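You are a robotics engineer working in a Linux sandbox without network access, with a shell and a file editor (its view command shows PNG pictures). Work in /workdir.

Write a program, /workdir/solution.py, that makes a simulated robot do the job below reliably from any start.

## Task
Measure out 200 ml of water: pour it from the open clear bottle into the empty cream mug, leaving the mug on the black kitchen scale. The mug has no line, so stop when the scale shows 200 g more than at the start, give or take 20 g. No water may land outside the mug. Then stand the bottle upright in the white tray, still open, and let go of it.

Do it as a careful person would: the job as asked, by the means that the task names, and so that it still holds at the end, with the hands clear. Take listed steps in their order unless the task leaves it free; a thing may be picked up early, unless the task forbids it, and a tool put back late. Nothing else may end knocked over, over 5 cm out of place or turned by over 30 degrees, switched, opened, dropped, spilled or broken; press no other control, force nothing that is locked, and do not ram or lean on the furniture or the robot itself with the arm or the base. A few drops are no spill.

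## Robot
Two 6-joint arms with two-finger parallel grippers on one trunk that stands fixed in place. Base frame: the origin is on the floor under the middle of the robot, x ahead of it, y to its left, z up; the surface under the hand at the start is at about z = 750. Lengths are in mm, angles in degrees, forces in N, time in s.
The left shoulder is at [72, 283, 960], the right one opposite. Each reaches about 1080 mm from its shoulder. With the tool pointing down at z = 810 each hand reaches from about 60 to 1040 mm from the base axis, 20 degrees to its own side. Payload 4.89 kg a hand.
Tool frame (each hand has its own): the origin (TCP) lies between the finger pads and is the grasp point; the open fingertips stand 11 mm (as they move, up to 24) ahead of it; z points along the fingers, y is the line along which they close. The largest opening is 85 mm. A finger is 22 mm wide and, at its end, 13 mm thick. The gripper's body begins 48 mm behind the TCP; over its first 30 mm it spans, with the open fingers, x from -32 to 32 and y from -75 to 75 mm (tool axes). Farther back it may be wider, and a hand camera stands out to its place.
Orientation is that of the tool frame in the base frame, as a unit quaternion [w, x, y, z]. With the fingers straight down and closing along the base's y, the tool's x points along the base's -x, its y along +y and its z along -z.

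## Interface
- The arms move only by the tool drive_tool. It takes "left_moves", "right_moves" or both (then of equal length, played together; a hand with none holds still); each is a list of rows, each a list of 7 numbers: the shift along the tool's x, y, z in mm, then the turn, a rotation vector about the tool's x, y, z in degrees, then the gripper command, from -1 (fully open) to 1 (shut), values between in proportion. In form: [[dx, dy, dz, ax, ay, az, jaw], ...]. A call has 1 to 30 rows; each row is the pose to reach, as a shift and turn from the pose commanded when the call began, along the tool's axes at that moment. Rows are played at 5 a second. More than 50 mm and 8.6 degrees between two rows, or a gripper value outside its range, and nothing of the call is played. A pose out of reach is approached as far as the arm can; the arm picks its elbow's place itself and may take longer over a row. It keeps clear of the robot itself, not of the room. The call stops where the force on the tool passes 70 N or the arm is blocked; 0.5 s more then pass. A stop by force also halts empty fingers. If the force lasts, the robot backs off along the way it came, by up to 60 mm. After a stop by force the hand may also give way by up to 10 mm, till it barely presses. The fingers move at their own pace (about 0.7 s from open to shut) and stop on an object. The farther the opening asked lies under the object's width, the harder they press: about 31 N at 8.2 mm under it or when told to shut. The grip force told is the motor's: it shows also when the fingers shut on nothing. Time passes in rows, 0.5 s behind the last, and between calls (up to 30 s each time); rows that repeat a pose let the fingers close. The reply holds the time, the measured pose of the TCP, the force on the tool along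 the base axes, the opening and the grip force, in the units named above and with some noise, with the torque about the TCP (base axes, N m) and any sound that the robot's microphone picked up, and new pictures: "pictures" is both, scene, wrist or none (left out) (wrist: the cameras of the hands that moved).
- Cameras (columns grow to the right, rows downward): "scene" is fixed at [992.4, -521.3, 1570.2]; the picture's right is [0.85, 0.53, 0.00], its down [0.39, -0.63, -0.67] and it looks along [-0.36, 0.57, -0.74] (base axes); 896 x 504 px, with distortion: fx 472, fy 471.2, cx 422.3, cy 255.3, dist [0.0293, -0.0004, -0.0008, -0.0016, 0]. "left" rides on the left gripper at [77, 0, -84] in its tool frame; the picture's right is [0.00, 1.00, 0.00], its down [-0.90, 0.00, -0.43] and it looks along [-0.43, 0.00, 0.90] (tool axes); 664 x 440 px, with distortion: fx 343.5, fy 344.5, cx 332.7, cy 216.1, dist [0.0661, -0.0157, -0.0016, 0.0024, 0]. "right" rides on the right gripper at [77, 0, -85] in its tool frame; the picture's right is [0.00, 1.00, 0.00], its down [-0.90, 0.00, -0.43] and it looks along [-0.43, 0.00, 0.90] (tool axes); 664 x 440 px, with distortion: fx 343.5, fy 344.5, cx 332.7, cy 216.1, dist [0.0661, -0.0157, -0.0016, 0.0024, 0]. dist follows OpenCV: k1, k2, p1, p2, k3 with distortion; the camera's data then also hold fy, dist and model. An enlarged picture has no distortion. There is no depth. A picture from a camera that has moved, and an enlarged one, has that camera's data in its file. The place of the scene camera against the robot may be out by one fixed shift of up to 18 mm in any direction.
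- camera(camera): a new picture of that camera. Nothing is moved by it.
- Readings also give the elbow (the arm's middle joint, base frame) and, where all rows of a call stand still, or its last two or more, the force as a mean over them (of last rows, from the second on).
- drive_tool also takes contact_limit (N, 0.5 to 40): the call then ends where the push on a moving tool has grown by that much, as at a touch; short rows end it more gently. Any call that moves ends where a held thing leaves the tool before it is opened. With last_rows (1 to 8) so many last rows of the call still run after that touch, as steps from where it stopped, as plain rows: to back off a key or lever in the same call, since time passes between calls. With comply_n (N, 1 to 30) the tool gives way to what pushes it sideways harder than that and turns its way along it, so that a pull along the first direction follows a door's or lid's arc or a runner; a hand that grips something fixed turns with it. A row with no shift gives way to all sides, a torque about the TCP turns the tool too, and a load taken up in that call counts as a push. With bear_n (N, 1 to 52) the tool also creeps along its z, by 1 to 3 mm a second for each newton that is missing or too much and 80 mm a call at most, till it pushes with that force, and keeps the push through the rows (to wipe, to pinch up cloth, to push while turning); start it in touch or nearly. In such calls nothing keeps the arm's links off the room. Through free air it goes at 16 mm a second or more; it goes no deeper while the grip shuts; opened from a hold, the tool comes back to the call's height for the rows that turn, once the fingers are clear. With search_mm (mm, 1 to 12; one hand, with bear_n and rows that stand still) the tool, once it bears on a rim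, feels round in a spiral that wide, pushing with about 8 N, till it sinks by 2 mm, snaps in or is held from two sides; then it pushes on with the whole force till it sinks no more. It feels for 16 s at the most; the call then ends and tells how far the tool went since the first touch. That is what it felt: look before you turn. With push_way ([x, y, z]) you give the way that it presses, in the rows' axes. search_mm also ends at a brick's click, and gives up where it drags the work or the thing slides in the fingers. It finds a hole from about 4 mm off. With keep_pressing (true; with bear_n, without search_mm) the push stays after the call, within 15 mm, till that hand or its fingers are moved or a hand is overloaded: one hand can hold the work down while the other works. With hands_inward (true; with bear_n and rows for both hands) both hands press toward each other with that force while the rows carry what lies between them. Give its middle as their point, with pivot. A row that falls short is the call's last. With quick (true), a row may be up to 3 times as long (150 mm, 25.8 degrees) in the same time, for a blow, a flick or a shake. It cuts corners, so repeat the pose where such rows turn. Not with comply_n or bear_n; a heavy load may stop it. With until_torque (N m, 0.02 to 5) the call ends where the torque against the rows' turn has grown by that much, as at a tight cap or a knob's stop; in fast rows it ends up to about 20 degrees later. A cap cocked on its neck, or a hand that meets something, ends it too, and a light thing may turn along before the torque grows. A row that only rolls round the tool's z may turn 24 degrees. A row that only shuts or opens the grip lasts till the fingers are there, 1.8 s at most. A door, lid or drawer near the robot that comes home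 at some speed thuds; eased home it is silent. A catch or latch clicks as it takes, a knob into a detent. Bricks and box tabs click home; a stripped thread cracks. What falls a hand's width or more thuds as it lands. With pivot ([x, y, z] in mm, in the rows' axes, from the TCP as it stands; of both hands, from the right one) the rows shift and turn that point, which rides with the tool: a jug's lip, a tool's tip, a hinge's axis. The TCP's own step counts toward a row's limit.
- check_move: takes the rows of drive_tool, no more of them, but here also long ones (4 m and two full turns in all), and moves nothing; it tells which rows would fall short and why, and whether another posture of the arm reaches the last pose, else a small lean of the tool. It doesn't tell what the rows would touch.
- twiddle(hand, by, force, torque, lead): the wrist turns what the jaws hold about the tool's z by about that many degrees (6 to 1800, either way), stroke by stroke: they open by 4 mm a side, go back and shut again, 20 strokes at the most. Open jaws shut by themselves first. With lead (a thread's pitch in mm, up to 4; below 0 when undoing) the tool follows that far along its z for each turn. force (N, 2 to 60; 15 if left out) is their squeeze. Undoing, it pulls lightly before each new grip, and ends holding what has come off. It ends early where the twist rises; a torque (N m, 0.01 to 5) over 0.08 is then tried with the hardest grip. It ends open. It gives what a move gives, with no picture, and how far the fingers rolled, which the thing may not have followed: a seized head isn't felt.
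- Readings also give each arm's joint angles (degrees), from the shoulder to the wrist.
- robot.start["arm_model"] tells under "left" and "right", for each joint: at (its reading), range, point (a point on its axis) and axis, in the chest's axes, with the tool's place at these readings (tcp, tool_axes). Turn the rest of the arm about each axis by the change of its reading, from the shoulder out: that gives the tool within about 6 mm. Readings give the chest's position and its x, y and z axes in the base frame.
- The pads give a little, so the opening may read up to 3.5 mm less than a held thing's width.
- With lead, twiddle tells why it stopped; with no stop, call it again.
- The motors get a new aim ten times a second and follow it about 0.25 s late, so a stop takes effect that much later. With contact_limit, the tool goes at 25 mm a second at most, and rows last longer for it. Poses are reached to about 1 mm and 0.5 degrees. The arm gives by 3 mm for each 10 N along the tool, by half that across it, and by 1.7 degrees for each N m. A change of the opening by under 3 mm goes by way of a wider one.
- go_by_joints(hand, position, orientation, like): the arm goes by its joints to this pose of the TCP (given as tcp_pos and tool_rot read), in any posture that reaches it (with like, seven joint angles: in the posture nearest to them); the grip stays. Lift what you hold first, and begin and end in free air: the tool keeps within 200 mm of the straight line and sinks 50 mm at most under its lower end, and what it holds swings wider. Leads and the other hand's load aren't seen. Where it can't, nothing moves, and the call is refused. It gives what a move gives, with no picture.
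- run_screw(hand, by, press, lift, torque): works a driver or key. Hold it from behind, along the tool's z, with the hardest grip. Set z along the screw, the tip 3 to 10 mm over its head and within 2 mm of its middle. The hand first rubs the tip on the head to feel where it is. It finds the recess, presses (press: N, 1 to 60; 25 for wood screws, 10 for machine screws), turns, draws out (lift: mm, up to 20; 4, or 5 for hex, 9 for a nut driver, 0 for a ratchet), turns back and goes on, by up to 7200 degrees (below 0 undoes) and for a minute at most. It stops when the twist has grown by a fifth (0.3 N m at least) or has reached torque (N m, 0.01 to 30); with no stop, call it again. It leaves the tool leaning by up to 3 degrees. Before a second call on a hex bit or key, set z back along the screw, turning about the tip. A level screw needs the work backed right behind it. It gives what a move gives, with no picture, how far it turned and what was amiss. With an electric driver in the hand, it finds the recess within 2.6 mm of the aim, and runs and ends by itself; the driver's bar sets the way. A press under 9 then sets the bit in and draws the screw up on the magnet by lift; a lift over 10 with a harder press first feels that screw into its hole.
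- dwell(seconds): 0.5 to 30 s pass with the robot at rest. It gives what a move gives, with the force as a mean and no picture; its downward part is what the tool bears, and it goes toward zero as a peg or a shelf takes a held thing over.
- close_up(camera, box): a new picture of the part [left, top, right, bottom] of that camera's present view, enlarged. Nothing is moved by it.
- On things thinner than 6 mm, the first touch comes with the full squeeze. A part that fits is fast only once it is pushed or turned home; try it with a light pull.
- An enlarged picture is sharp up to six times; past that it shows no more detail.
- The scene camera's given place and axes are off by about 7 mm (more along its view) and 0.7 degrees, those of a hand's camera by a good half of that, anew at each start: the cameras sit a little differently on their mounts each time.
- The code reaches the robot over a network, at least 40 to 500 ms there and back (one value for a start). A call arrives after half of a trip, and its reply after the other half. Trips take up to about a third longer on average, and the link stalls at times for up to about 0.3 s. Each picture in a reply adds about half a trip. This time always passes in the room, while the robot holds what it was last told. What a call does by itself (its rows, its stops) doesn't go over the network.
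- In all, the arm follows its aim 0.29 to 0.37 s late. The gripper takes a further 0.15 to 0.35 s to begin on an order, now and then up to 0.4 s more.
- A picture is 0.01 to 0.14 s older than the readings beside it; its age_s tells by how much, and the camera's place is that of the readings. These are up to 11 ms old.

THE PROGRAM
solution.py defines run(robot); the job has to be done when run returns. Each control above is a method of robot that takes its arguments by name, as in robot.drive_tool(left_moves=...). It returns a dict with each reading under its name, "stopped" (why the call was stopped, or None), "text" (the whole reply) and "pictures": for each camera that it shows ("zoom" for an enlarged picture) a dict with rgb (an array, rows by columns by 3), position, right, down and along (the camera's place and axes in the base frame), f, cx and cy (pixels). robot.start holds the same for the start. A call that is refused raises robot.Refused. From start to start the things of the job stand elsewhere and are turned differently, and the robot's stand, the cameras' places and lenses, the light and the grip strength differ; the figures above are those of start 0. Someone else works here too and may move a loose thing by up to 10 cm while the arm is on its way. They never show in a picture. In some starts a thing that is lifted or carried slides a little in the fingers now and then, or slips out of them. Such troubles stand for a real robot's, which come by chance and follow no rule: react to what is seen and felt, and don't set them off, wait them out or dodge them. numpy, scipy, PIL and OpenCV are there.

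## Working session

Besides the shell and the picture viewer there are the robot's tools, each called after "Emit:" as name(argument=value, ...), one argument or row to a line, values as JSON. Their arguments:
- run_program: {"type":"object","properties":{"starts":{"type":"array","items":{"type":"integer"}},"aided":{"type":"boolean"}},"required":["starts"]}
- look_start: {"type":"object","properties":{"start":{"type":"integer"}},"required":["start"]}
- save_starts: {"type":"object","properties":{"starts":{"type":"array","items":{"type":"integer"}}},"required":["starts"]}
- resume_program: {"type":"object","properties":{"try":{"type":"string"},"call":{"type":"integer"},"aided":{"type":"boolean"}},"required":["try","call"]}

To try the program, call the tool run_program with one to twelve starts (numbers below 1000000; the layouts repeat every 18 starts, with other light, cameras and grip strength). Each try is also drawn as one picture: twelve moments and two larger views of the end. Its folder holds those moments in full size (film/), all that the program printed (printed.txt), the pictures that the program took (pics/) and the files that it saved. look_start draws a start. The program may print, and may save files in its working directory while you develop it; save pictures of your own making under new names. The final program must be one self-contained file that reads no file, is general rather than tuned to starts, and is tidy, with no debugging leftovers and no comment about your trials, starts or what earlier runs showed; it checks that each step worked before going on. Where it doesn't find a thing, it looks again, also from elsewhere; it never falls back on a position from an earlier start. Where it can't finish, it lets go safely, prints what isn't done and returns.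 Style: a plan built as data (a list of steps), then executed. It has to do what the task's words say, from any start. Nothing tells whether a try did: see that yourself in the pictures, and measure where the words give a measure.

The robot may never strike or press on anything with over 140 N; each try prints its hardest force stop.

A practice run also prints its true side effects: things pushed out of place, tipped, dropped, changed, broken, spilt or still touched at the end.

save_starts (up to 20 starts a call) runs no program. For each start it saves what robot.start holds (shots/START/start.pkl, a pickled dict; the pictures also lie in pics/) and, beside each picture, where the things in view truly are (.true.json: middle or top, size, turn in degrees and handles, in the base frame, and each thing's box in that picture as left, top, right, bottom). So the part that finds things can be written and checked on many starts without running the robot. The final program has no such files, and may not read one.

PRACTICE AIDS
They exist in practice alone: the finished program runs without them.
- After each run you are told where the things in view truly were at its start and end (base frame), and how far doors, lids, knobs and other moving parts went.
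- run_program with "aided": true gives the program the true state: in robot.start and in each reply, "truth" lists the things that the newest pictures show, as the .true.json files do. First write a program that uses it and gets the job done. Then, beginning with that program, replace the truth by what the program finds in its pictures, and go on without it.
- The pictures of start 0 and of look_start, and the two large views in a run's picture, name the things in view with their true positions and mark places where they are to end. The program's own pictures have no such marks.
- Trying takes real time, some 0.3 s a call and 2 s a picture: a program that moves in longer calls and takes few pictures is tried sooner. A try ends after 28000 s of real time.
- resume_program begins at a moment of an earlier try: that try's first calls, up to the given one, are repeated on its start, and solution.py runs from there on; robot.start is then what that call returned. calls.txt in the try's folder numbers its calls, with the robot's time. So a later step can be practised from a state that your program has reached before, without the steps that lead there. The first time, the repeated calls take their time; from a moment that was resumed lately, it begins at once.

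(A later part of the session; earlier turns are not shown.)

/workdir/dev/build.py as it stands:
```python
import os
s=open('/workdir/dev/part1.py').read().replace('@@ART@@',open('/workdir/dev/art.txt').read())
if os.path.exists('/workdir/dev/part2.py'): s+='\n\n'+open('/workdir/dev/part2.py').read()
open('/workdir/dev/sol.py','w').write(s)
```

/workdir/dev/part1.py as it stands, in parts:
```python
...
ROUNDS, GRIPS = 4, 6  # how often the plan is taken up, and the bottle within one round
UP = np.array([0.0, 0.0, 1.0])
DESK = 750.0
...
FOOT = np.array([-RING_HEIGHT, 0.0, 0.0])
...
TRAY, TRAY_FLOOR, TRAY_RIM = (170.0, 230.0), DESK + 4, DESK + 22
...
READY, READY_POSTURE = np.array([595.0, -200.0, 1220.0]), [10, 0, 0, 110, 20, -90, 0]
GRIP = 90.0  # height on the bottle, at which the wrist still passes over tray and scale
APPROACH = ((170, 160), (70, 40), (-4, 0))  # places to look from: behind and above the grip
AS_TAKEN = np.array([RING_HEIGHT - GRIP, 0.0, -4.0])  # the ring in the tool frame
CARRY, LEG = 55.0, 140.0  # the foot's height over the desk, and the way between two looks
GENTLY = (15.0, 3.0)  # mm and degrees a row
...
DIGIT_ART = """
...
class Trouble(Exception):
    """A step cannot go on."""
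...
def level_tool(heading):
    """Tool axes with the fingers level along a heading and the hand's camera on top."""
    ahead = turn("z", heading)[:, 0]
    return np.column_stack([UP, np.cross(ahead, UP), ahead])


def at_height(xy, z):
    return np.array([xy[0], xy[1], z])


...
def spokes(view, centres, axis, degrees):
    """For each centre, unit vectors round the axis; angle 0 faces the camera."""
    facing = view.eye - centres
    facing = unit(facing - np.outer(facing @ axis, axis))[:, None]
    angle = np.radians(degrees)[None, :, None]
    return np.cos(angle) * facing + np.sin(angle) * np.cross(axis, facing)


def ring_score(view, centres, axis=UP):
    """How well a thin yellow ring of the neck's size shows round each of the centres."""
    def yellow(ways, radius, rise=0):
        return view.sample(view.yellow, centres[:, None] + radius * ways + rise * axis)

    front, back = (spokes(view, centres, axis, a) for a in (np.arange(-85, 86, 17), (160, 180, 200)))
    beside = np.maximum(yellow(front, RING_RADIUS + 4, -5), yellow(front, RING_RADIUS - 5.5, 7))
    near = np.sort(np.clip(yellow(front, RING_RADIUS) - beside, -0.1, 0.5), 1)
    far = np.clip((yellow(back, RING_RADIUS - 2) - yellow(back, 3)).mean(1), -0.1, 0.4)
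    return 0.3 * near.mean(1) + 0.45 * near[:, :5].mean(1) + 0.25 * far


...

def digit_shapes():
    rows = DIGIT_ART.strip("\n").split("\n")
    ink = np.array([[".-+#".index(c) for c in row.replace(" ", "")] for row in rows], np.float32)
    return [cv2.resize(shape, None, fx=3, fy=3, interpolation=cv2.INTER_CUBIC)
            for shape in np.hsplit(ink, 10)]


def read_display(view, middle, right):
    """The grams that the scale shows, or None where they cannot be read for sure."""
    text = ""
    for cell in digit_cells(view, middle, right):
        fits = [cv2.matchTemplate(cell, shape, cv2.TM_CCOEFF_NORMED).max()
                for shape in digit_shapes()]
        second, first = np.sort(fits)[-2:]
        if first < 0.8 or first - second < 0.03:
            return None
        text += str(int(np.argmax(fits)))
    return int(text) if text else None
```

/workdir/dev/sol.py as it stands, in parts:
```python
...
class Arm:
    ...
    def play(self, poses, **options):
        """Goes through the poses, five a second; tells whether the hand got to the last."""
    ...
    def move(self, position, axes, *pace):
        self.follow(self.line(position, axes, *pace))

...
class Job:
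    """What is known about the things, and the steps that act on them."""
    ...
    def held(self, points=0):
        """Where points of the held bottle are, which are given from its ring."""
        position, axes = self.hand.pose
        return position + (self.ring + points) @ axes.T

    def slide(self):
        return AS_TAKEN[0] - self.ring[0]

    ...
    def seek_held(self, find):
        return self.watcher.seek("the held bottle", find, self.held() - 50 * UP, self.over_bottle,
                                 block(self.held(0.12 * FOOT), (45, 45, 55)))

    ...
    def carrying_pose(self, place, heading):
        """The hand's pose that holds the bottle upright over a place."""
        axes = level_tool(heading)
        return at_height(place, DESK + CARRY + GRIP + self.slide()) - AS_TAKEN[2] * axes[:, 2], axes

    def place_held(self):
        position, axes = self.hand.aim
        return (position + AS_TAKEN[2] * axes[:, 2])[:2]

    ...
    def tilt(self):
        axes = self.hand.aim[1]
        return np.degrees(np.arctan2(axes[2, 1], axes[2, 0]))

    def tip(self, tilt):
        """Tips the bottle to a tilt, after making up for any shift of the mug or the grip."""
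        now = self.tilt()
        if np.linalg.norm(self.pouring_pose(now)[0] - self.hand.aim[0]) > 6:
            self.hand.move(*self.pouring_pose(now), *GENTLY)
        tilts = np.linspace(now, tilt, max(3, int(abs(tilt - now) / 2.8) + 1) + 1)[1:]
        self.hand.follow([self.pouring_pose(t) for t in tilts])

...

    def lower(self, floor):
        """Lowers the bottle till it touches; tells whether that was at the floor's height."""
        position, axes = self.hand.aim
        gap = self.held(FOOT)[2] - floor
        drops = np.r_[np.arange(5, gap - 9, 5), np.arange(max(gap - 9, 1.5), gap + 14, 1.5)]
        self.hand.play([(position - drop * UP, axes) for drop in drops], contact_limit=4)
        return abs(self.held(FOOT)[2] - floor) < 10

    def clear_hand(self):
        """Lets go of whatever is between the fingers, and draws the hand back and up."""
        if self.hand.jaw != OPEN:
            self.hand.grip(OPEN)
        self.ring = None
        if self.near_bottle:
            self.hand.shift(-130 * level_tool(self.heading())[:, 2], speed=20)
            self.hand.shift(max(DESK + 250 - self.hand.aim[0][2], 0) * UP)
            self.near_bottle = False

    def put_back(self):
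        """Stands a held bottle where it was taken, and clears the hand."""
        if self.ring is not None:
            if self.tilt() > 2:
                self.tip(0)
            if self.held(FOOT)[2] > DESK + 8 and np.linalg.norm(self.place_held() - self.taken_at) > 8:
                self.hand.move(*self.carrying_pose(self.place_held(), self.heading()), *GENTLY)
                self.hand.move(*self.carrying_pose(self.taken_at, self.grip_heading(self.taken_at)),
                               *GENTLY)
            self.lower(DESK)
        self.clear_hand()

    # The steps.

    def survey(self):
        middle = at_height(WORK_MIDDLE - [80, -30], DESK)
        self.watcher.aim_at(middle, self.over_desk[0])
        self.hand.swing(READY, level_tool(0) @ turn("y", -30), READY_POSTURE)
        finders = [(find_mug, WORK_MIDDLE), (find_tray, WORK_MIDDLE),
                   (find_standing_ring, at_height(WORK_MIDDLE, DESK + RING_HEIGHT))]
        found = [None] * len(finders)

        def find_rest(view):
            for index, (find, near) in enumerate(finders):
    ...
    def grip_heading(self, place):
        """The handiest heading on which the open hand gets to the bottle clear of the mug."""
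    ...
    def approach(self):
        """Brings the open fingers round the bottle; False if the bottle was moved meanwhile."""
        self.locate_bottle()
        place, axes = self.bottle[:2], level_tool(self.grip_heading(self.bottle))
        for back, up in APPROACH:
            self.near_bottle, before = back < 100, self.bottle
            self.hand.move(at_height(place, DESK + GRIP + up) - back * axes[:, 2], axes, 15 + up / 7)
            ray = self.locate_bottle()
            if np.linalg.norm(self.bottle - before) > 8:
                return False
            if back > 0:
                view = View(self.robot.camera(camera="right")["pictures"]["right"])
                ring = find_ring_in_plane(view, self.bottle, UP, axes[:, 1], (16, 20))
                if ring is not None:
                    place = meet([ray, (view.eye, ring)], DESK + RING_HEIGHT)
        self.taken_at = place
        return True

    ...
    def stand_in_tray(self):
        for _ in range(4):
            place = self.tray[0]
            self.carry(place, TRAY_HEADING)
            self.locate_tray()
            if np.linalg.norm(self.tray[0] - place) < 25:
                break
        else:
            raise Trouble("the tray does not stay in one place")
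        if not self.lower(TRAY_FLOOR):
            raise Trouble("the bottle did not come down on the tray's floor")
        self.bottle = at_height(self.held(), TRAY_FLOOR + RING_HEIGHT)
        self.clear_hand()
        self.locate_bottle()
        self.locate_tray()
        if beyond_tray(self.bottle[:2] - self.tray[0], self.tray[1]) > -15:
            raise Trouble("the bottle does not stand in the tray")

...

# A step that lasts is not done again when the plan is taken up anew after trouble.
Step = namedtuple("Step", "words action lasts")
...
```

Emit:
run_program(
  starts=[0,2,21,22,23,24],
  aided=true,
)

```text
start 0: the program ran to its end; ended at 115 s after 82 calls; force stops 0; side effects: none; picture: runs/008_start0/film.png
truly, at the start (base frame, mm): water bottle middle [652.0, -17.0, 856.0], turned 79.0 degrees; mug middle [778.0, 232.0, 815.0], turned -90.0 degrees; piece tray middle [826.0, -124.0, 761.0], turned -171.0 degrees; kitchen scale tare button middle [674.0, 195.0, 769.0], slid to -0.0 (shut 0.0, open 2.0); kitchen scale middle [760.0, 250.0, 759.0], turned -90.0 degrees; camera shutter middle [1023.0, 241.0, 1225.0], slid to 22.0 (shut 0.0, open 22.0)
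truly, at the end (base frame, mm): water bottle middle [828.0, -132.0, 860.0], turned 55.0 degrees; mug middle [778.0, 232.0, 815.0], turned -90.0 degrees; piece tray middle [826.0, -124.0, 761.0], turned -171.0 degrees; kitchen scale middle [760.0, 250.0, 759.0], turned -90.0 degrees; lid middle [800.0, 450.0, 756.0], turned -90.0 degrees; kitchen scale tare button middle [674.0, 195.0, 769.0], slid to -0.0 (shut 0.0, open 2.0); camera shutter middle [1023.0, 241.0, 1225.0], slid to 22.0 (shut 0.0, open 22.0); level dial middle [997.0, -190.0, 788.0], turned to 0.0 degrees (shut 0.0, open 70.0); save key middle [999.0, -146.0, 781.0], slid to -0.0 (shut 0.0, open 2.0); new key middle [999.0, -112.0, 781.0], slid to -0.0 (shut 0.0, open 2.0); top brick middle [975.0, 264.0, 787.0], turned -92.0 degrees; hint key middle [999.0, -78.0, 781.0], slid to -0.0 (shut 0.0, open 2.0); key box middle [995.0, -120.0, 765.0], turned -90.0 degrees; middle brick middle [975.0, 264.0, 777.0], turned -92.0 degrees; read key middle [999.0, -44.0, 782.0], slid to -0.0 (shut 0.0, open 2.0); lower brick middle [975.0, 264.0, 768.0], turned -92.0 degrees
truly, parts that move: kitchen scale tare button slides from 0 (shut) to 2 (open) mm: -0 at the start, -0 to -0 on the way, -0 at the end; camera shutter slides from 0 (shut) to 22 (open) mm: 22 at the start, 22 to 22 on the way, 22 at the end; read key slides from 0 (shut) to 2 (open) mm: -0 at the start, -0 to -0 on the way, -0 at the end; hint key slides from 0 (shut) to 2 (open) mm: -0 at the start, -0 to -0 on the way, -0 at the end; new key slides from 0 (shut) to 2 (open) mm: -0 at the start, -0 to -0 on the way, -0 at the end; save key slides from 0 (shut) to 2 (open) mm: -0 at the start, -0 to -0 on the way, -0 at the end; level dial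 turns from 0 (shut) to 70 (open) degrees: 0 at the start, 0 to 0 on the way, 0 at the end
find the mug, the tray and the bottle: done
note what the scale shows: 300 g
take the bottle: done
pour the water into the mug: 198 g
stand the bottle in the tray and let go: done
check the amount: 198 g
clock 115.3 pics 37

start 2: the program ran to its end; ended at 155 s after 103 calls; force stops 0; side effects: none; picture: runs/008_start2/film.png
truly, at the start (base frame, mm): water bottle middle [760.0, 94.0, 856.0], turned 49.0 degrees; mug middle [878.0, 232.0, 815.0], turned -90.0 degrees; piece tray middle [929.0, -143.0, 761.0], turned 6.0 degrees
truly, at the end (base frame, mm): water bottle middle [932.0, -143.0, 860.0], turned 20.0 degrees; mug middle [878.0, 232.0, 815.0], turned -90.0 degrees; piece tray middle [929.0, -143.0, 761.0], turned 6.0 degrees; kitchen scale middle [860.0, 250.0, 759.0], turned -90.0 degrees; lid middle [900.0, 450.0, 756.0], turned -90.0 degrees; kitchen scale tare button middle [774.0, 195.0, 769.0], slid to -0.0 (shut 0.0, open 2.0); camera shutter middle [1123.0, 241.0, 1225.0], slid to 22.0 (shut 0.0, open 22.0); level dial middle [1097.0, -190.0, 788.0], turned to 0.0 degrees (shut 0.0, open 70.0); save key middle [1099.0, -146.0, 781.0], slid to -0.0 (shut 0.0, open 2.0); new key middle [1099.0, -112.0, 781.0], slid to -0.0 (shut 0.0, open 2.0); top brick middle [1075.0, 264.0, 787.0], turned -92.0 degrees; hint key middle [1099.0, -78.0, 781.0], slid to -0.0 (shut 0.0, open 2.0); key box middle [1095.0, -120.0, 765.0], turned -90.0 degrees; middle brick middle [1075.0, 264.0, 777.0], turned -92.0 degrees; read key middle [1099.0, -44.0, 782.0], slid to -0.0 (shut 0.0, open 2.0); lower brick middle [1075.0, 264.0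, 768.0], turned -92.0 degrees
truly, parts that move: kitchen scale tare button slides from 0 (shut) to 2 (open) mm: -0 at the start, -0 to -0 on the way, -0 at the end; camera shutter slides from 0 (shut) to 22 (open) mm: 22 at the start, 22 to 22 on the way, 22 at the end; read key slides from 0 (shut) to 2 (open) mm: -0 at the start, -0 to -0 on the way, -0 at the end; hint key slides from 0 (shut) to 2 (open) mm: -0 at the start, -0 to -0 on the way, -0 at the end; new key slides from 0 (shut) to 2 (open) mm: -0 at the start, -0 to -0 on the way, -0 at the end; save key slides from 0 (shut) to 2 (open) mm: -0 at the start, -0 to -0 on the way, -0 at the end; level dial turns from 0 (shut) to 70 (open) degrees: 0 at the start, 0 to 0 on the way, 0 at the end
find the mug, the tray and the bottle: done
note what the scale shows: 300 g
take the bottle: done
pour the water into the mug: 201 g
stand the bottle in the tray and let go: done
check the amount: 201 g
clock 154.6 pics 46

start 21: the program ran to its end; ended at 117 s after 83 calls; force stops 0; side effects: none; picture: runs/008_start21/film.png
truly, at the start (base frame, mm): water bottle middle [828.0, 46.0, 856.0], turned 148.0 degrees; mug middle [878.0, 182.0, 815.0], turned -90.0 degrees; piece tray middle [825.0, -223.0, 761.0], turned -54.0 degrees
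truly, at the end (base frame, mm): water bottle middle [829.0, -212.0, 860.0], turned 139.0 degrees; mug middle [878.0, 182.0, 815.0], turned -90.0 degrees; piece tray middle [825.0, -223.0, 761.0], turned -54.0 degrees; kitchen scale middle [860.0, 200.0, 759.0], turned -90.0 degrees; lid middle [900.0, 400.0, 756.0], turned -90.0 degrees; kitchen scale tare button middle [774.0, 145.0, 769.0], slid to -0.0 (shut 0.0, open 2.0); camera shutter middle [1123.0, 191.0, 1225.0], slid to 22.0 (shut 0.0, open 22.0); top brick middle [1075.0, 214.0, 787.0], turned -92.0 degrees; middle brick middle [1075.0, 214.0, 777.0], turned -92.0 degrees; lower brick middle [1075.0, 214.0, 768.0], turned -92.0 degrees; disc middle [1078.0, 273.0, 756.0], turned -40.0 degrees; block middle [1067.0, 214.0, 758.0], turned -92.0 degrees; foot brick middle [1083.0, 213.0, 758.0], turned -92.0 degrees; disc middle [1139.0, 210.0, 756.0], turned 60.0 degrees
truly, parts that move: kitchen scale tare button slides from 0 (shut) to 2 (open) mm: -0 at the start, -0 to -0 on the way, -0 at the end; camera shutter slides from 0 (shut) to 22 (open) mm: 22 at the start, 22 to 22 on the way, 22 at the end; read key slides from 0 (shut) to 2 (open) mm: -0 at the start, -0 to -0 on the way, -0 at the end; hint key slides from 0 (shut) to 2 (open) mm: -0 at the start, -0 to -0 on the way, -0 at the end; new key slides from 0 (shut) to 2 (open) mm: -0 at the start, -0 to -0 on the way, -0 at the end; save key slides from 0 (shut) to 2 (open) mm: -0 at the start, -0 to -0 on the way, -0 at the end; level dial turns from 0 (shut) to 70 (open) degrees: 0 at the start, 0 to 0 on the way, 0 at the end
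find the mug, the tray and the bottle: done
note what the scale shows: 300 g
take the bottle: done
pour the water into the mug: 198 g
stand the bottle in the tray and let go: done
check the amount: 198 g
clock 116.7 pics 37

start 22: the program ran to its end; ended at 198 s after 126 calls; force stops 0; side effects: none; picture: runs/008_start22/film.png
truly, at the start (base frame, mm): water bottle middle [813.0, -15.0, 856.0], turned -148.0 degrees; mug middle [878.0, 132.0, 815.0], turned -90.0 degrees; piece tray middle [867.0, -351.0, 761.0], turned -19.0 degrees; kitchen scale tare button middle [774.0, 95.0, 769.0], slid to -0.0 (shut 0.0, open 2.0); kitchen scale middle [860.0, 150.0, 759.0], turned -90.0 degrees
truly, at the end (base frame, mm): water bottle middle [869.0, -344.0, 860.0], turned -160.0 degrees; mug middle [878.0, 132.0, 815.0], turned -90.0 degrees; piece tray middle [867.0, -351.0, 761.0], turned -19.0 degrees; kitchen scale middle [860.0, 150.0, 759.0], turned -90.0 degrees; kitchen scale tare button middle [774.0, 95.0, 769.0], slid to -0.0 (shut 0.0, open 2.0); top brick middle [1075.0, 164.0, 787.0], turned -92.0 degrees; middle brick middle [1075.0, 164.0, 777.0], turned -92.0 degrees; lower brick middle [1075.0, 164.0, 768.0], turned -92.0 degrees; disc middle [1078.0, 223.0, 756.0], turned -40.0 degrees; block middle [1067.0, 164.0, 758.0], turned -92.0 degrees; foot brick middle [1083.0, 163.0, 758.0], turned -92.0 degrees; level dial middle [1097.0, -290.0, 788.0], turned to 0.0 degrees (shut 0.0, open 70.0); save key middle [1099.0, -246.0, 781.0], slid to -0.0 (shut 0.0, open 2.0); disc middle [1139.0, 160.0, 756.0], turned 60.0 degrees; new key middle [1099.0, -212.0, 781.0], slid to -0.0 (shut 0.0, open 2.0); key box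 middle [1095.0, -220.0, 765.0], turned -90.0 degrees
truly, parts that move: kitchen scale tare button slides from 0 (shut) to 2 (open) mm: -0 at the start, -0 to -0 on the way, -0 at the end; read key slides from 0 (shut) to 2 (open) mm: -0 at the start, -0 to -0 on the way, -0 at the end; hint key slides from 0 (shut) to 2 (open) mm: -0 at the start, -0 to -0 on the way, -0 at the end; new key slides from 0 (shut) to 2 (open) mm: -0 at the start, -0 to -0 on the way, -0 at the end; save key slides from 0 (shut) to 2 (open) mm: -0 at the start, -0 to -0 on the way, -0 at the end; level dial turns from 0 (shut) to 70 (open) degrees: 0 at the start, 0 to 0 on the way, 0 at the end
find the mug, the tray and the bottle: done
note what the scale shows: 300 g
take the bottle: done
pour the water into the mug: 199 g
stand the bottle in the tray and let go: done
check the amount: 199 g
clock 197.2 pics 55

start 23: the program ran to its end; ended at 124 s after 86 calls; force stops 0; side effects: none; picture: runs/008_start23/film.png
truly, at the start (base frame, mm): water bottle middle [765.0, -64.0, 856.0], turned 165.0 degrees; mug middle [778.0, 182.0, 815.0], turned -90.0 degrees; piece tray middle [760.0, -264.0, 761.0], turned -180.0 degrees
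truly, at the end (base frame, mm): water bottle middle [754.0, -268.0, 860.0], turned 143.0 degrees; mug middle [778.0, 182.0, 815.0], turned -90.0 degrees; piece tray middle [760.0, -264.0, 761.0], turned 180.0 degrees; kitchen scale middle [760.0, 200.0, 759.0], turned -90.0 degrees; lid middle [800.0, 400.0, 756.0], turned -90.0 degrees; kitchen scale tare button middle [674.0, 145.0, 769.0], slid to -0.0 (shut 0.0, open 2.0); camera shutter middle [1023.0, 191.0, 1225.0], slid to 22.0 (shut 0.0, open 22.0); top brick middle [975.0, 214.0, 787.0], turned -92.0 degrees; middle brick middle [975.0, 214.0, 777.0], turned -92.0 degrees; lower brick middle [975.0, 214.0, 768.0], turned -92.0 degrees; block middle [967.0, 214.0, 758.0], turned -92.0 degrees; disc middle [978.0, 274.0, 756.0], turned -40.0 degrees; foot brick middle [983.0, 214.0, 758.0], turned -92.0 degrees; level dial middle [997.0, -240.0, 788.0], turned to 0.0 degrees (shut 0.0, open 70.0); save key middle [999.0, -196.0, 781.0], slid to -0.0 (shut 0.0, open 2.0); disc middle [1039.0, 211.0, 756.0], turned 60.0 degrees
truly, parts that move: camera shutter slides from 0 (shut) to 22 (open) mm: 22 at the start, 22 to 22 on the way, 22 at the end; kitchen scale tare button slides from 0 (shut) to 2 (open) mm: -0 at the start, -0 to -0 on the way, -0 at the end; read key slides from 0 (shut) to 2 (open) mm: -0 at the start, -0 to -0 on the way, -0 at the end; hint key slides from 0 (shut) to 2 (open) mm: -0 at the start, -0 to -0 on the way, -0 at the end; new key slides from 0 (shut) to 2 (open) mm: -0 at the start, -0 to -0 on the way, -0 at the end; save key slides from 0 (shut) to 2 (open) mm: -0 at the start, -0 to -0 on the way, -0 at the end; level dial turns from 0 (shut) to 70 (open) degrees: 0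 at the start, 0 to 0 on the way, 0 at the end
find the mug, the tray and the bottle: done
note what the scale shows: 300 g
take the bottle: done
pour the water into the mug: 196 g
stand the bottle in the tray and let go: done
check the amount: 196 g
clock 124.1 pics 38

start 24: the program ran to its end; ended at 126 s after 87 calls; force stops 0; side effects: none; picture: runs/008_start24/film.png
truly, at the start (base frame, mm): water bottle middle [722.0, -47.0, 856.0], turned -113.0 degrees; mug middle [828.0, 132.0, 815.0], turned -90.0 degrees; piece tray middle [832.0, -335.0, 761.0], turned 45.0 degrees; kitchen scale tare button middle [724.0, 95.0, 769.0], slid to -0.0 (shut 0.0, open 2.0)
truly, at the end (base frame, mm): water bottle middle [826.0, -329.0, 860.0], turned -126.0 degrees; mug middle [828.0, 132.0, 815.0], turned -90.0 degrees; piece tray middle [832.0, -335.0, 761.0], turned 45.0 degrees; kitchen scale middle [810.0, 150.0, 759.0], turned -90.0 degrees; lid middle [850.0, 350.0, 756.0], turned -90.0 degrees; kitchen scale tare button middle [724.0, 95.0, 769.0], slid to -0.0 (shut 0.0, open 2.0); camera shutter middle [1073.0, 141.0, 1225.0], slid to 22.0 (shut 0.0, open 22.0); top brick middle [1025.0, 164.0, 787.0], turned -92.0 degrees; middle brick middle [1025.0, 164.0, 777.0], turned -92.0 degrees; lower brick middle [1025.0, 164.0, 768.0], turned -92.0 degrees; disc middle [1028.0, 224.0, 756.0], turned -40.0 degrees; block middle [1017.0, 164.0, 758.0], turned -92.0 degrees; foot brick middle [1033.0, 164.0, 758.0], turned -92.0 degrees; level dial middle [1047.0, -290.0, 788.0], turned to 0.0 degrees (shut 0.0, open 70.0); save key middle [1049.0, -246.0, 781.0], slid to -0.0 (shut 0.0, open 2.0); new key middle [1049.0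, -212.0, 781.0], slid to -0.0 (shut 0.0, open 2.0)
truly, parts that move: kitchen scale tare button slides from 0 (shut) to 2 (open) mm: -0 at the start, -0 to -0 on the way, -0 at the end; camera shutter slides from 0 (shut) to 22 (open) mm: 22 at the start, 22 to 22 on the way, 22 at the end; read key slides from 0 (shut) to 2 (open) mm: -0 at the start, -0 to -0 on the way, -0 at the end; hint key slides from 0 (shut) to 2 (open) mm: -0 at the start, -0 to -0 on the way, -0 at the end; new key slides from 0 (shut) to 2 (open) mm: -0 at the start, -0 to -0 on the way, -0 at the end; save key slides from 0 (shut) to 2 (open) mm: -0 at the start, -0 to -0 on the way, -0 at the end; level dial turns from 0 (shut) to 70 (open) degrees: 0 at the start, 0 to 0 on the way, 0 at the end
find the mug, the tray and the bottle: done
note what the scale shows: 300 g
take the bottle: done
pour the water into the mug: 200 g
stand the bottle in the tray and let go: done
check the amount: 200 g
clock 125.4 pics 39
```

```bash
cd /workdir; for s in 2 22; do echo == $s; grep -v "  pic" runs/008_start$s/log.txt | cut -c1-170; done
```

```text
== 2
7.1 survey mug [-3.  -0.5] tray [-5. -1.] -1.0 bottle [-2.5  0. ]
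14.2 weigh mug [-3.5 -0.5] -> 300
14.2 weigh mug [-3.5 -0.5] -> 300
17.5 locate_bottle bottle [-4.   1.5]
21.6 locate_bottle bottle [-4.5  1.5]
25.7 locate_bottle bottle [-4.5  1.5]
29.2 locate_bottle bottle [-4.5  1.5]
29.2 approach tcp-bottle [-16.7   0.7   0.2] heading 25 -> True
32.0 seek_held ring [110.   0.  -4.] lift 0.0 tilt 0.0 w 59.8 true [111.1  -0.5   0.7] 0
36.7 seek_held ring [70.5 -0.  -3.5] lift 3.1 tilt 0.0 w 58.4 true [68.8 -0.1 -0.5] 0
39.6   !! drive_tool stopped in row 10 (right hand): the force on the tool changed by as much as was asked; the commanded pose now lies on the row's line, as far along as
39.6 lower ring [70.5 -0.  -3.5] lift 3.1 tilt 0.3 w 58.4 true [68.9 -0.1 -0.3] 0 -> True
47.9 locate_bottle bottle [-1.  -2.5]
49.8 locate_bottle bottle [-1.  -2.5]
53.8 locate_bottle bottle [ 0.  -3.5]
57.3 locate_bottle bottle [-1.  -2.5]
57.3 approach tcp-bottle [-14.7   2.9   2.6] heading 24 -> True
60.0 seek_held ring [110.   0.  -4.] lift 3.1 tilt 0.0 w 58.2 true [109.   -0.2  -2. ] 0
64.1 seek_held ring [103.5  -0.   -8.5] lift 2.6 tilt 0.0 w 58.2 true [103.    0.   -2.8] 2
66.9 weigh mug [-3.5 -0.5] ring [103.5  -0.   -8.5] lift 2.6 tilt 0.0 w 58.2 true [103.    0.   -2.8] 2 -> 300
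71.3 weigh mug [-3.5 -0.5] ring [100.   -0.  -12.5] lift 2.6 tilt 0.0 w 58.2 true [98.  -0.4 -3.4] 3 -> 300
78.3 weigh mug [-3.5 -0.5] ring [100.   -0.  -12.5] lift 2.6 tilt 58.5 w 58.2 true [97.8 -0.  -4.1] 58 -> 300
80.3 weigh mug [-3.5 -0.5] ring [100.   -0.  -12.5] lift 2.6 tilt 61.0 w 58.2 true [97.9  0.1 -4. ] 61 -> 300
82.2 weigh mug [-3.5 -0.5] ring [100.   -0.  -12.5] lift 2.6 tilt 63.5 w 58.2 true [98.   0.3 -3.6] 63 -> 300
84.0 weigh mug [-3.5 -0.5] ring [100.   -0.  -12.5] lift 2.6 tilt 66.0 w 58.2 true [97.9 -0.  -4.1] 65 -> 300
85.9 weigh mug [-3.5 -0.5] ring [ 98.   -0.  -10.5] lift 2.6 tilt 68.5 w 58.6 true [98.4  0.2 -3.8] 68 -> 300
87.9 weigh mug [-3.5 -0.5] ring [ 98.   -0.  -10.5] lift 2.6 tilt 71.0 w 58.6 true [97.9  0.1 -4.1] 71 -> 300
89.7 weigh mug [-3.5 -0.5] ring [ 98.   -0.  -10.5] lift 2.6 tilt 73.5 w 58.6 true [98.6  0.3 -3.9] 73 -> 307
91.6 weigh mug [-3.5 -0.5] ring [ 98.   -0.  -10.5] lift 2.6 tilt 76.0 w 58.6 true [98.2  0.1 -3.6] 76 -> 321
93.5 weigh mug [-3.5 -0.5] ring [ 98.   -0.  -10.5] lift 2.6 tilt 78.5 w 58.6 true [97.4 -0.2 -3.3] 78 -> 338
95.4 weigh mug [-3.5 -0.5] ring [ 98.   -0.  -10.5] lift 2.6 tilt 81.0 w 58.6 true [98.1 -0.4 -3.5] 81 -> 363
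97.3 weigh mug [-3.5 -0.5] ring [ 98.   -0.  -10.5] lift 2.6 tilt 83.5 w 58.6 true [98.5  0.4 -4. ] 83 -> 397
99.2 weigh mug [-3.5 -0.5] ring [ 98.   -0.  -10.5] lift 2.6 tilt 84.9 w 57.9 true [98.6  0.4 -4. ] 84 -> 432
101.0 weigh mug [-3.5 -0.5] ring [ 98.   -0.  -10.5] lift 2.6 tilt 85.1 w 57.9 true [98.4 -0.  -4. ] 85 -> 456
103.1 weigh mug [-3.5 -0.5] ring [ 98.   -0.  -10.5] lift 2.6 tilt 85.3 w 57.9 true [97.7 -0.6 -3.7] 85 -> 474
105.0 weigh mug [-3.5 -0.5] ring [ 98.   -0.  -10.5] lift 2.6 tilt 85.5 w 57.9 true [97.8 -0.3 -3.7] 85 -> 484
106.9 weigh mug [-3.5 -0.5] ring [ 98.   -0.  -10.5] lift 2.6 tilt 85.7 w 57.9 true [97.9  0.3 -3.7] 85 -> 493
108.8 weigh mug [-3.5 -0.5] ring [ 98.   -0.  -10.5] lift 2.6 tilt 85.9 w 57.9 true [97.9 -0.1 -3.7] 85 -> 500
114.5 weigh mug [-3.5 -0.5] ring [ 98.   -0.  -10.5] lift 2.6 tilt 56.0 w 57.9 true [95.5  0.1 -5.2] 56 -> 501
122.4 seek_held ring [ 96.5  -0.  -15.5] lift 2.6 tilt 0.0 w 57.9 true [96.1  0.  -5.5] 5
127.8 seek_held ring [ 96.5  -0.  -15.5] lift 2.6 tilt 0.0 w 57.9 true [96.1  0.3 -5.4] 5
133.2 seek_held ring [ 96.5  -0.  -15.5] lift 2.6 tilt 0.0 w 57.9 true [96.  -0.1 -4.9] 5
135.3 locate_tray tray [-5.  3.] -1.0
140.3   !! drive_tool stopped in row 17 (right hand): the force on the tool changed by as much as was asked; the commanded pose now lies on the row's line, as far along a
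140.3 lower ring [ 96.5  -0.  -15.5] lift 2.6 tilt -0.5 w 57.9 true [95.9 -0.3 -4.8] 5 -> True
148.8 locate_bottle bottle [-1.3 -1. ]
150.8 locate_tray tray [-5.  3.] -1.0
154.6 weigh mug [-3.5 -0.5] -> 501
== 22
7.3 survey mug [5.5 3. ] tray [1. 7.] -1.0 bottle [2.5 2. ]
13.7 weigh mug [3.  2.5] -> 300
13.7 weigh mug [3.  2.5] -> 300
17.0 locate_bottle bottle [1.5 4. ]
20.9 locate_bottle bottle [2.  3.5]
25.2 locate_bottle bottle [2.  3.5]
28.9 locate_bottle bottle [2.5 3.5]
28.9 approach tcp-bottle [-15.9  -3.9   6. ] heading 16 -> True
32.0 seek_held ring [110.   0.  -4.] lift 0.0 tilt -0.0 w 59.0 true [109.9  -0.3  -4.6] 0
37.0 seek_held ring [ 65.   0. -11.] lift 2.4 tilt -0.0 w 59.2 true [65.3 -0.2 -5.4] 5
39.9   !! drive_tool stopped in row 9 (right hand): the force on the tool changed by as much as was asked; the commanded pose now lies on the row's line, as far along as 
39.9 lower ring [ 65.   0. -11.] lift 2.4 tilt 0.2 w 59.2 true [64.8 -0.  -5.4] 5 -> True
48.7 locate_bottle bottle [3.5 1.5]
50.7 locate_bottle bottle [3.5 1.5]
55.1 locate_bottle bottle [3.5 1.5]
58.8 locate_bottle bottle [3.5 1.5]
58.8 approach tcp-bottle [-16.4  -4.1   6.7] heading 16 -> True
61.9 seek_held ring [110.   0.  -4.] lift 2.4 tilt 0.0 w 59.2 true [109.6   0.1  -5.3] 0
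66.2 seek_held ring [87.5 -0.  -0. ] lift 3.0 tilt 0.0 w 58.6 true [87.  -0.4 -3.7] 0
70.2   !! drive_tool stopped in row 14 (right hand): the force on the tool changed by as much as was asked; the commanded pose now lies on the row's line, as far along as
70.2 lower ring [87.5 -0.  -0. ] lift 3.0 tilt -0.1 w 58.6 true [87.7 -0.1 -3.4] 0 -> True
78.9 locate_bottle bottle [4.  1.5]
81.0 locate_bottle bottle [4. 1.]
85.3 locate_bottle bottle [3.5 1.5]
89.1 locate_bottle bottle [4. 1.]
89.1 approach tcp-bottle [-16.2  -4.3   6. ] heading 17 -> True
92.1 seek_held ring [110.   0.  -4.] lift 3.0 tilt 0.0 w 59.1 true [110.4  -0.1  -3.8] 0
96.4 seek_held ring [110.5   0.   -0.5] lift 2.9 tilt 0.0 w 58.7 true [109.7  -0.4  -4.2] 0
99.0 weigh mug [3.  2.5] ring [110.5   0.   -0.5] lift 2.9 tilt 0.0 w 58.7 true [109.7   0.6  -4.5] 0 -> 300
102.4 weigh mug [3.  2.5] ring [110.5   0.   -0.5] lift 2.9 tilt 0.0 w 58.7 true [110.2  -0.3  -4. ] 0 -> 300
109.7 weigh mug [3.  2.5] ring [110.5   0.   -0.5] lift 2.9 tilt 58.5 w 59.6 true [109.7  -0.1  -4.7] 58 -> 300
111.7 weigh mug [3.  2.5] ring [110.5   0.   -0.5] lift 2.9 tilt 61.0 w 59.6 true [109.8  -0.4  -4.5] 61 -> 300
113.6 weigh mug [3.  2.5] ring [110.5   0.   -0.5] lift 2.9 tilt 63.5 w 59.6 true [109.6   0.   -5. ] 64 -> 300
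115.8 weigh mug [3.  2.5] ring [110.5   0.   -0.5] lift 2.9 tilt 66.0 w 59.6 true [109.8   0.3  -4.5] 66 -> 300
117.8 weigh mug [3.  2.5] ring [110.5   0.   -0.5] lift 2.9 tilt 68.5 w 59.6 true [110.4  -0.4  -5.1] 68 -> 300
120.0 weigh mug [3.  2.5] ring [110.5   0.   -0.5] lift 2.9 tilt 71.0 w 59.6 true [109.5  -0.1  -4.7] 71 -> 300
122.0 weigh mug [3.  2.5] ring [110.5   0.   -0.5] lift 2.9 tilt 73.5 w 59.6 true [109.6  -0.1  -4.5] 73 -> 309
124.1 weigh mug [3.  2.5] ring [110.5   0.   -0.5] lift 2.9 tilt 76.0 w 59.6 true [110.4   0.   -4.4] 76 -> 322
126.1 weigh mug [3.  2.5] ring [110.5   0.   -0.5] lift 2.9 tilt 78.5 w 59.6 true [109.5   0.   -4.1] 79 -> 341
128.1 weigh mug [3.  2.5] ring [110.5   0.   -0.5] lift 2.9 tilt 81.0 w 59.6 true [109.5   0.4  -4.5] 81 -> 370
130.2 weigh mug [3.  2.5] ring [110.5   0.   -0.5] lift 2.9 tilt 83.5 w 59.6 true [109.9  -0.3  -4.3] 84 -> 406
132.4 weigh mug [3.  2.5] ring [104.5  -0.   -8. ] lift 2.9 tilt 84.4 w 58.8 true [104.4   0.9  -8.2] 84 -> 440
135.7 weigh mug [3.  2.5] ring [104.5  -0.   -8. ] lift 2.9 tilt 84.6 w 58.8 true [104.3  -0.6  -8.8] 84 -> 469
137.7 weigh mug [3.  2.5] ring [104.5  -0.   -8. ] lift 2.9 tilt 84.8 w 58.8 true [104.4   0.   -8.6] 84 -> 476
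139.6 weigh mug [3.  2.5] ring [104.5  -0.   -8. ] lift 2.9 tilt 85.2 w 58.8 true [104.4   0.4  -7.7] 85 -> 484
141.6 weigh mug [3.  2.5] ring [104.5  -0.   -8. ] lift 2.9 tilt 85.4 w 58.8 true [104.4  -0.1  -7.8] 85 -> 492
143.6 weigh mug [3.  2.5] ring [104.5  -0.   -8. ] lift 2.9 tilt 85.6 w 58.8 true [104.2   0.4  -7.8] 85 -> 499
149.3 weigh mug [3.  2.5] ring [104.5  -0.   -8. ] lift 2.9 tilt 56.0 w 58.8 true [104.6  -0.2  -8.2] 56 -> 499
157.3 seek_held ring [100.   -0.  -10.5] lift 2.9 tilt 0.0 w 58.8 true [100.8  -0.2  -9.7] 3
163.0 seek_held ring [ 94.   -0.  -13.5] lift 2.9 tilt 0.0 w 58.8 true [94.6 -0.3 -9.9] 4
168.7 seek_held ring [ 94.   -0.  -13.5] lift 2.9 tilt 0.0 w 58.8 true [95.3  0.2 -9.7] 4
174.2 seek_held ring [ 94.   -0.  -13.5] lift 2.9 tilt 0.0 w 58.8 true [ 94.7  -0.3 -10.4] 4
176.4 locate_tray tray [1. 3.] -1.0
181.5   !! drive_tool stopped in row 18 (right hand): the force on the tool changed by as much as was asked; the commanded pose now lies on the row's line, as far along a
181.5 lower ring [ 94.   -0.  -13.5] lift 2.9 tilt 0.1 w 58.8 true [95.1 -0.1 -9.9] 4 -> True
190.2 locate_bottle bottle [4.7 1.2]
192.4 locate_tray tray [1. 3.] -1.0
197.2 weigh mug [3.  2.5] -> 499
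```

View /workdir/runs/008_start22/film.png

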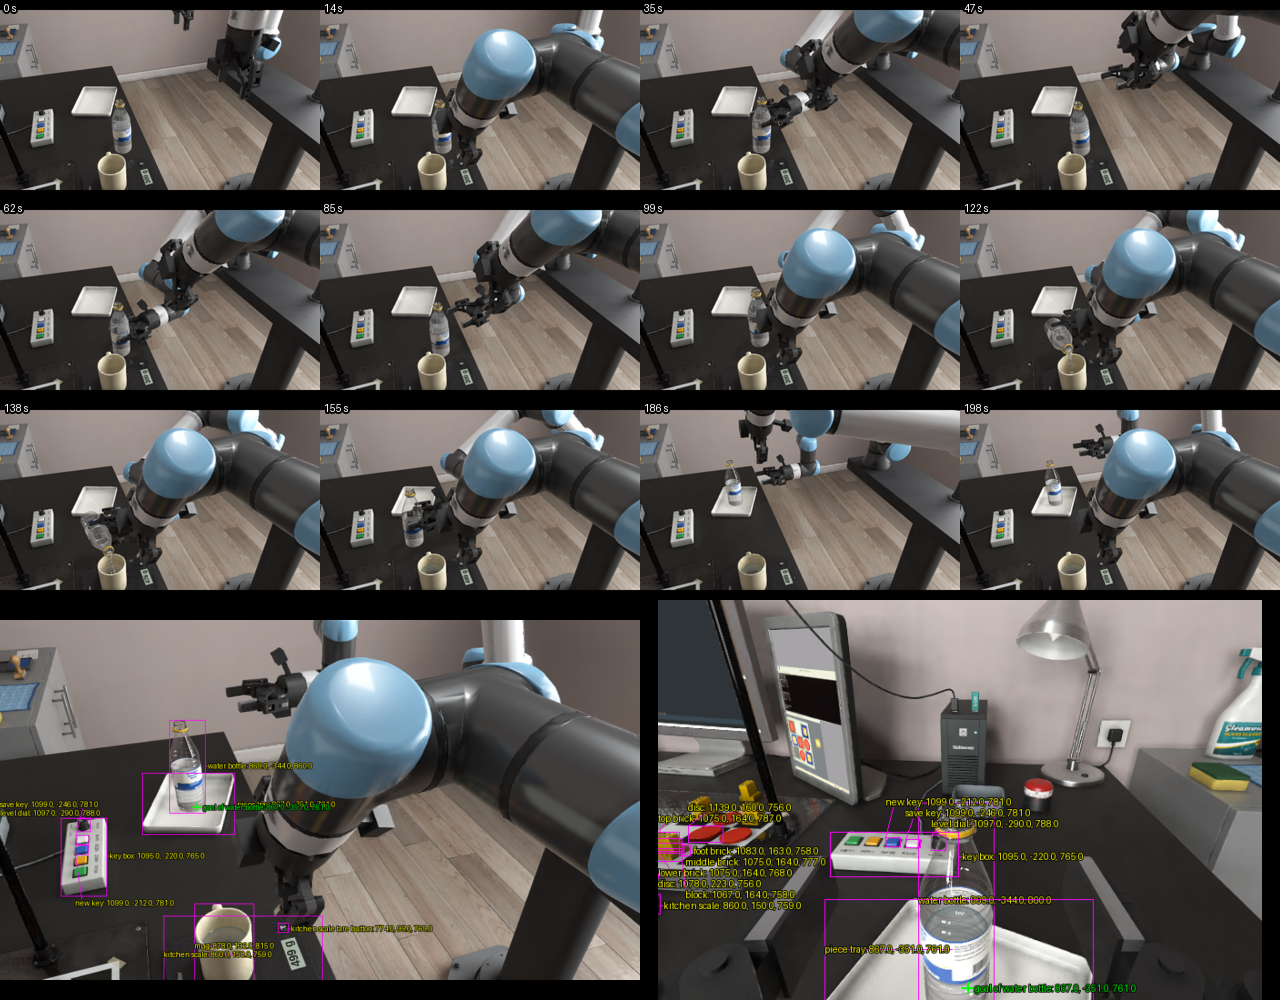

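```bash
cd /workdir/dev; python - <<'E'
s=open('part2.py').read()

old=s[s.index('    def lower(self, floor):'):s.index('    def clear_hand(self):')]
new='''    def lower(self, floor):
        """Lowers the bottle toward a floor, slowly at the end, till it touches."""
        position, axes = self.hand.aim
        gap = self.held(FOOT)[2] - floor
        drops = np.r_[np.arange(5, gap - 9, 5), np.arange(max(gap - 9, 1.5), gap + 16, 1.5)]
        self.hand.play([(position - drop * UP, axes) for drop in drops], contact_limit=4)

'''
s=s.replace(old,new)

old=s[s.index('    def put_back(self):'):s.index('    # The steps.')]
new='''    def put_back(self):
        """Stands a held bottle where it was taken, and clears the hand."""
        if self.ring is not None:
            if self.tilt() > 2:
                self.tip(0)
            if np.linalg.norm(self.place_held() - self.taken_at) > 12:
                for place, heading in ((self.place_held(), self.heading()),
                                       (self.taken_at, self.grip_heading(self.taken_at))):
                    self.hand.move(*self.carrying_pose(place, heading), *GENTLY)
            self.lower(DESK)
        self.clear_hand()

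    def recover(self):
        """Frees the hand after trouble; tells whether that worked."""
        for _ in range(3):
            try:
                self.put_back()
                return True
            except (Trouble, self.robot.Refused) as trouble:
                print(f"put the bottle back: {trouble}")
        return False

'''
s=s.replace(old,new)

s=s.replace('''        if not self.lower(TRAY_FLOOR):
            raise Trouble("the bottle did not come down on the tray's floor")
''','''        self.lower(TRAY_FLOOR)
        self.seek_held(self.see_hold)
        if abs(self.held(FOOT)[2] - TRAY_FLOOR) > 10:
            raise Trouble("the bottle did not come down on the tray's floor")
''')

s=s.replace('''            self.hand.move(at_height(place, DESK + GRIP + up) - back * axes[:, 2], axes, 15 + up / 7)
''','''            position = at_height(place, DESK + GRIP + up) - back * axes[:, 2]
            self.hand.move(position, axes, 15 + up / 7)
''')
s=s.replace('''        axes = level_tool(heading)
        return at_height(place, DESK + CARRY + GRIP + self.slide()) - AS_TAKEN[2] * axes[:, 2], axes
''','''        axes, height = level_tool(heading), DESK + CARRY + GRIP + self.slide()
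        return at_height(place, height) - AS_TAKEN[2] * axes[:, 2], axes
''')
s=s[:s.index('# A step that lasts')]+'''# After trouble the plan is taken up anew. A step stays in it until the action named last is done.
Step = namedtuple("Step", "words action until")
PLAN = [
    Step("find the mug, the tray and the bottle", Job.survey, until=Job.stand_in_tray),
    Step("note what the scale shows", Job.note_start, until=Job.note_start),
    Step("take the bottle", Job.take_bottle, until=Job.stand_in_tray),
    Step("pour the water into the mug", Job.pour, until=Job.pour),
    Step("stand the bottle in the tray and let go", Job.stand_in_tray, until=Job.stand_in_tray),
    Step("check the amount", Job.check_amount, until=Job.check_amount),
]


def steps_left(done):
    return [step for step in PLAN if step.until not in done]


def run(robot):
    job, done = Job(robot), set()
    for _ in range(ROUNDS):
        try:
            for step in steps_left(done):
                print(f"{step.words}: {step.action(job) or 'done'}")
                done.add(step.action)
            return
        except (Trouble, robot.Refused) as trouble:
            print(f"{step.words}: {trouble}")
        if not job.recover():
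            break
    print("Not done:", "; ".join(step.words for step in steps_left(done)))
'''
open('part2.py','w').write(s)
s=open('part1.py').read()
s=s.replace('''    front, back = (spokes(view, centres, axis, a) for a in (np.arange(-85, 86, 17), (160, 180, 200)))
''','''    front = spokes(view, centres, axis, np.arange(-85, 86, 17))
    back = spokes(view, centres, axis, (160, 180, 200))
''')
open('part1.py','w').write(s)
E
python build.py; awk 'length>100{print FILENAME":"FNR": "length}' sol.py; python -m pyflakes sol.py 2>&1 | head; wc -l sol.py; cat art.txt | head -30
```

```text
sol.py:57: 119
sol.py:58: 119
sol.py:59: 119
sol.py:60: 119
sol.py:61: 119
sol.py:62: 119
sol.py:63: 119
sol.py:64: 119
sol.py:65: 119
sol.py:66: 119
sol.py:67: 119
sol.py:68: 119
sol.py:69: 119
sol.py:70: 119
sol.py:71: 119
sol.py:72: 119
python3.13: No module named pyflakes
852 sol.py
....+++-... ....-++-... ...-+++-... ...-+++-... ......-++-. .-++++++++. ....-++-... .---------- ...--++-... ...--++-...
..-######.. ...+###+... ..+######-. ..+######-. .....-###-. .-########- ...######-. .#########+ ..+######-. ..+#####+..
..###-+##+. .-#####+... .-###++###. .+###++###. .....####-. .-##+-----. ..###++###. .+++++++##+ .-##+--###- .+###++##+.
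.+##-..+##. .-#+-##+... .###...+##- .###...+##- ....+#+##-. .+##-...... .-##-..-#+- .......-##- .+##...-##+ .###...+##-
.+##...-##- .--..##+... .---...-##- .---...-##- ...-##-##-. .+##....... .+##....... .......##+. .+##...-##+ .##+...-##-
.##+...-##+ .....##+... .......+##- .......+##. ...##--##-. .+##-+++-.. .##+.---... ......+##.. .+##-..+##- .##+...-##+
.##+....##+ .....##+... ......-###. ....++###-. ..+#+.-##-. .+#######+. .##++####-. .....-##-.. ..+##++##-. .###...-##+
.##+....##+ .....##+... .....+###-. ....+###-.. .-##..-##-. .+###++###- .####++###- .....##+... ..-#####+-. .+##+--###+
.##+....##+ .....##+... ....+###-.. ....+++##+. .##-..-##-. .---...-##+ .###-..-##+ ....-##-... .-##+--+##- .-#####+##+
.##+...-##+ .....##+... ...+##+.... .......+##- +##---+##+- ........### .###....##+ ....###.... .###....##+ ...+++--##+
.+##...-##- .....##+... ..+##+..... .---...-##+ +########## ........### .###....##+ ...-##+.... -##+....### .......-##-
.+##-..+##. .....##+... .+##+...... -##+...-##+ -++++++##++ .##+...-##+ .+##-..-##+ ...+##-.... .##+....### .-++...+##-
..###-+##+. .----##+--- .###++++++- .###+-+###- ......-##-. .+##+-+###- .-###--###- ...+##-.... .+##-..+##+ .+##+-+##+.
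..-######.. .+######### -#########+ .-#######+. ......-##-. ..#######+. ..-######+. ...###..... .-#######+. ..#######..
...-+++-... .-+++++++++ .+++++++++- ...+++++-.. .......++-. ...-++++-.. ...-++#+-.. ...+++..... ...-+##+-.. ...++#++...
........... ........... ........... ........... ........... ........... ........... ........... ........... ...........
```

```bash
cd /workdir/dev; cp art.txt art_wide.txt; python - <<'E'
rows=open('art_wide.txt').read().strip('\n').split('\n')
cells=[r.split(' ') for r in rows]
open('art.txt','w').write('\n'.join(' '.join(c[:5]) for c in cells)+'\n\n'+'\n'.join(' '.join(c[5:]) for c in cells))
s=open('part1.py').read()
old=s[s.index('def digit_shapes'):s.index('def read_display')]
new='''def digit_shapes():
    shapes = []
    for five in DIGIT_ART.replace(" ", "").split("\\n\\n"):
        ink = np.array([[".-+#".index(shade) for shade in row] for row in five.split()], np.float32)
        shapes += [cv2.resize(shape, None, fx=3, fy=3, interpolation=cv2.INTER_CUBIC)
                   for shape in np.hsplit(ink, 5)]
    return shapes


'''
s=s.replace(old,new)
open('part1.py','w').write(s)
E
python - <<'E'
import sol,numpy as np,pickle
pickle.dump(sol.digit_shapes(),open('/tmp/old_shapes.pkl','wb'))
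E
python build.py; python - <<'E'
import sol,numpy as np,pickle,ast,re
print(all(np.array_equal(a,b) for a,b in zip(pickle.load(open('/tmp/old_shapes.pkl','rb')),sol.digit_shapes())),len(sol.digit_shapes()))
src=open('sol.py').read()
names=set()
for n in ast.walk(ast.parse(src)):
    if isinstance(n,(ast.FunctionDef,ast.ClassDef)): names.add(n.name)
    if isinstance(n,ast.Name) and isinstance(n.ctx,ast.Store): names.add(n.id)
    if isinstance(n,ast.arg): names.add(n.arg)
    if isinstance(n,ast.Attribute) and isinstance(n.ctx,ast.Store): names.add(n.attr)
print([n for n in names if len(re.findall(r'\b'+n+r'\b',src))<2])
E
awk 'length>100{print FILENAME":"FNR": "length}' sol.py
cd ..; sed 's/^GRIP = 90.0/GRIP = 125.0/' dev/sol.py > /tmp/s.py; cat /tmp/s.py dev/dbg.py > solution.py; grep -n "^GRIP" solution.py
```

```text
True 10
[]
36:GRIP = 125.0  # height on the bottle, at which the wrist still passes over tray and scale
```

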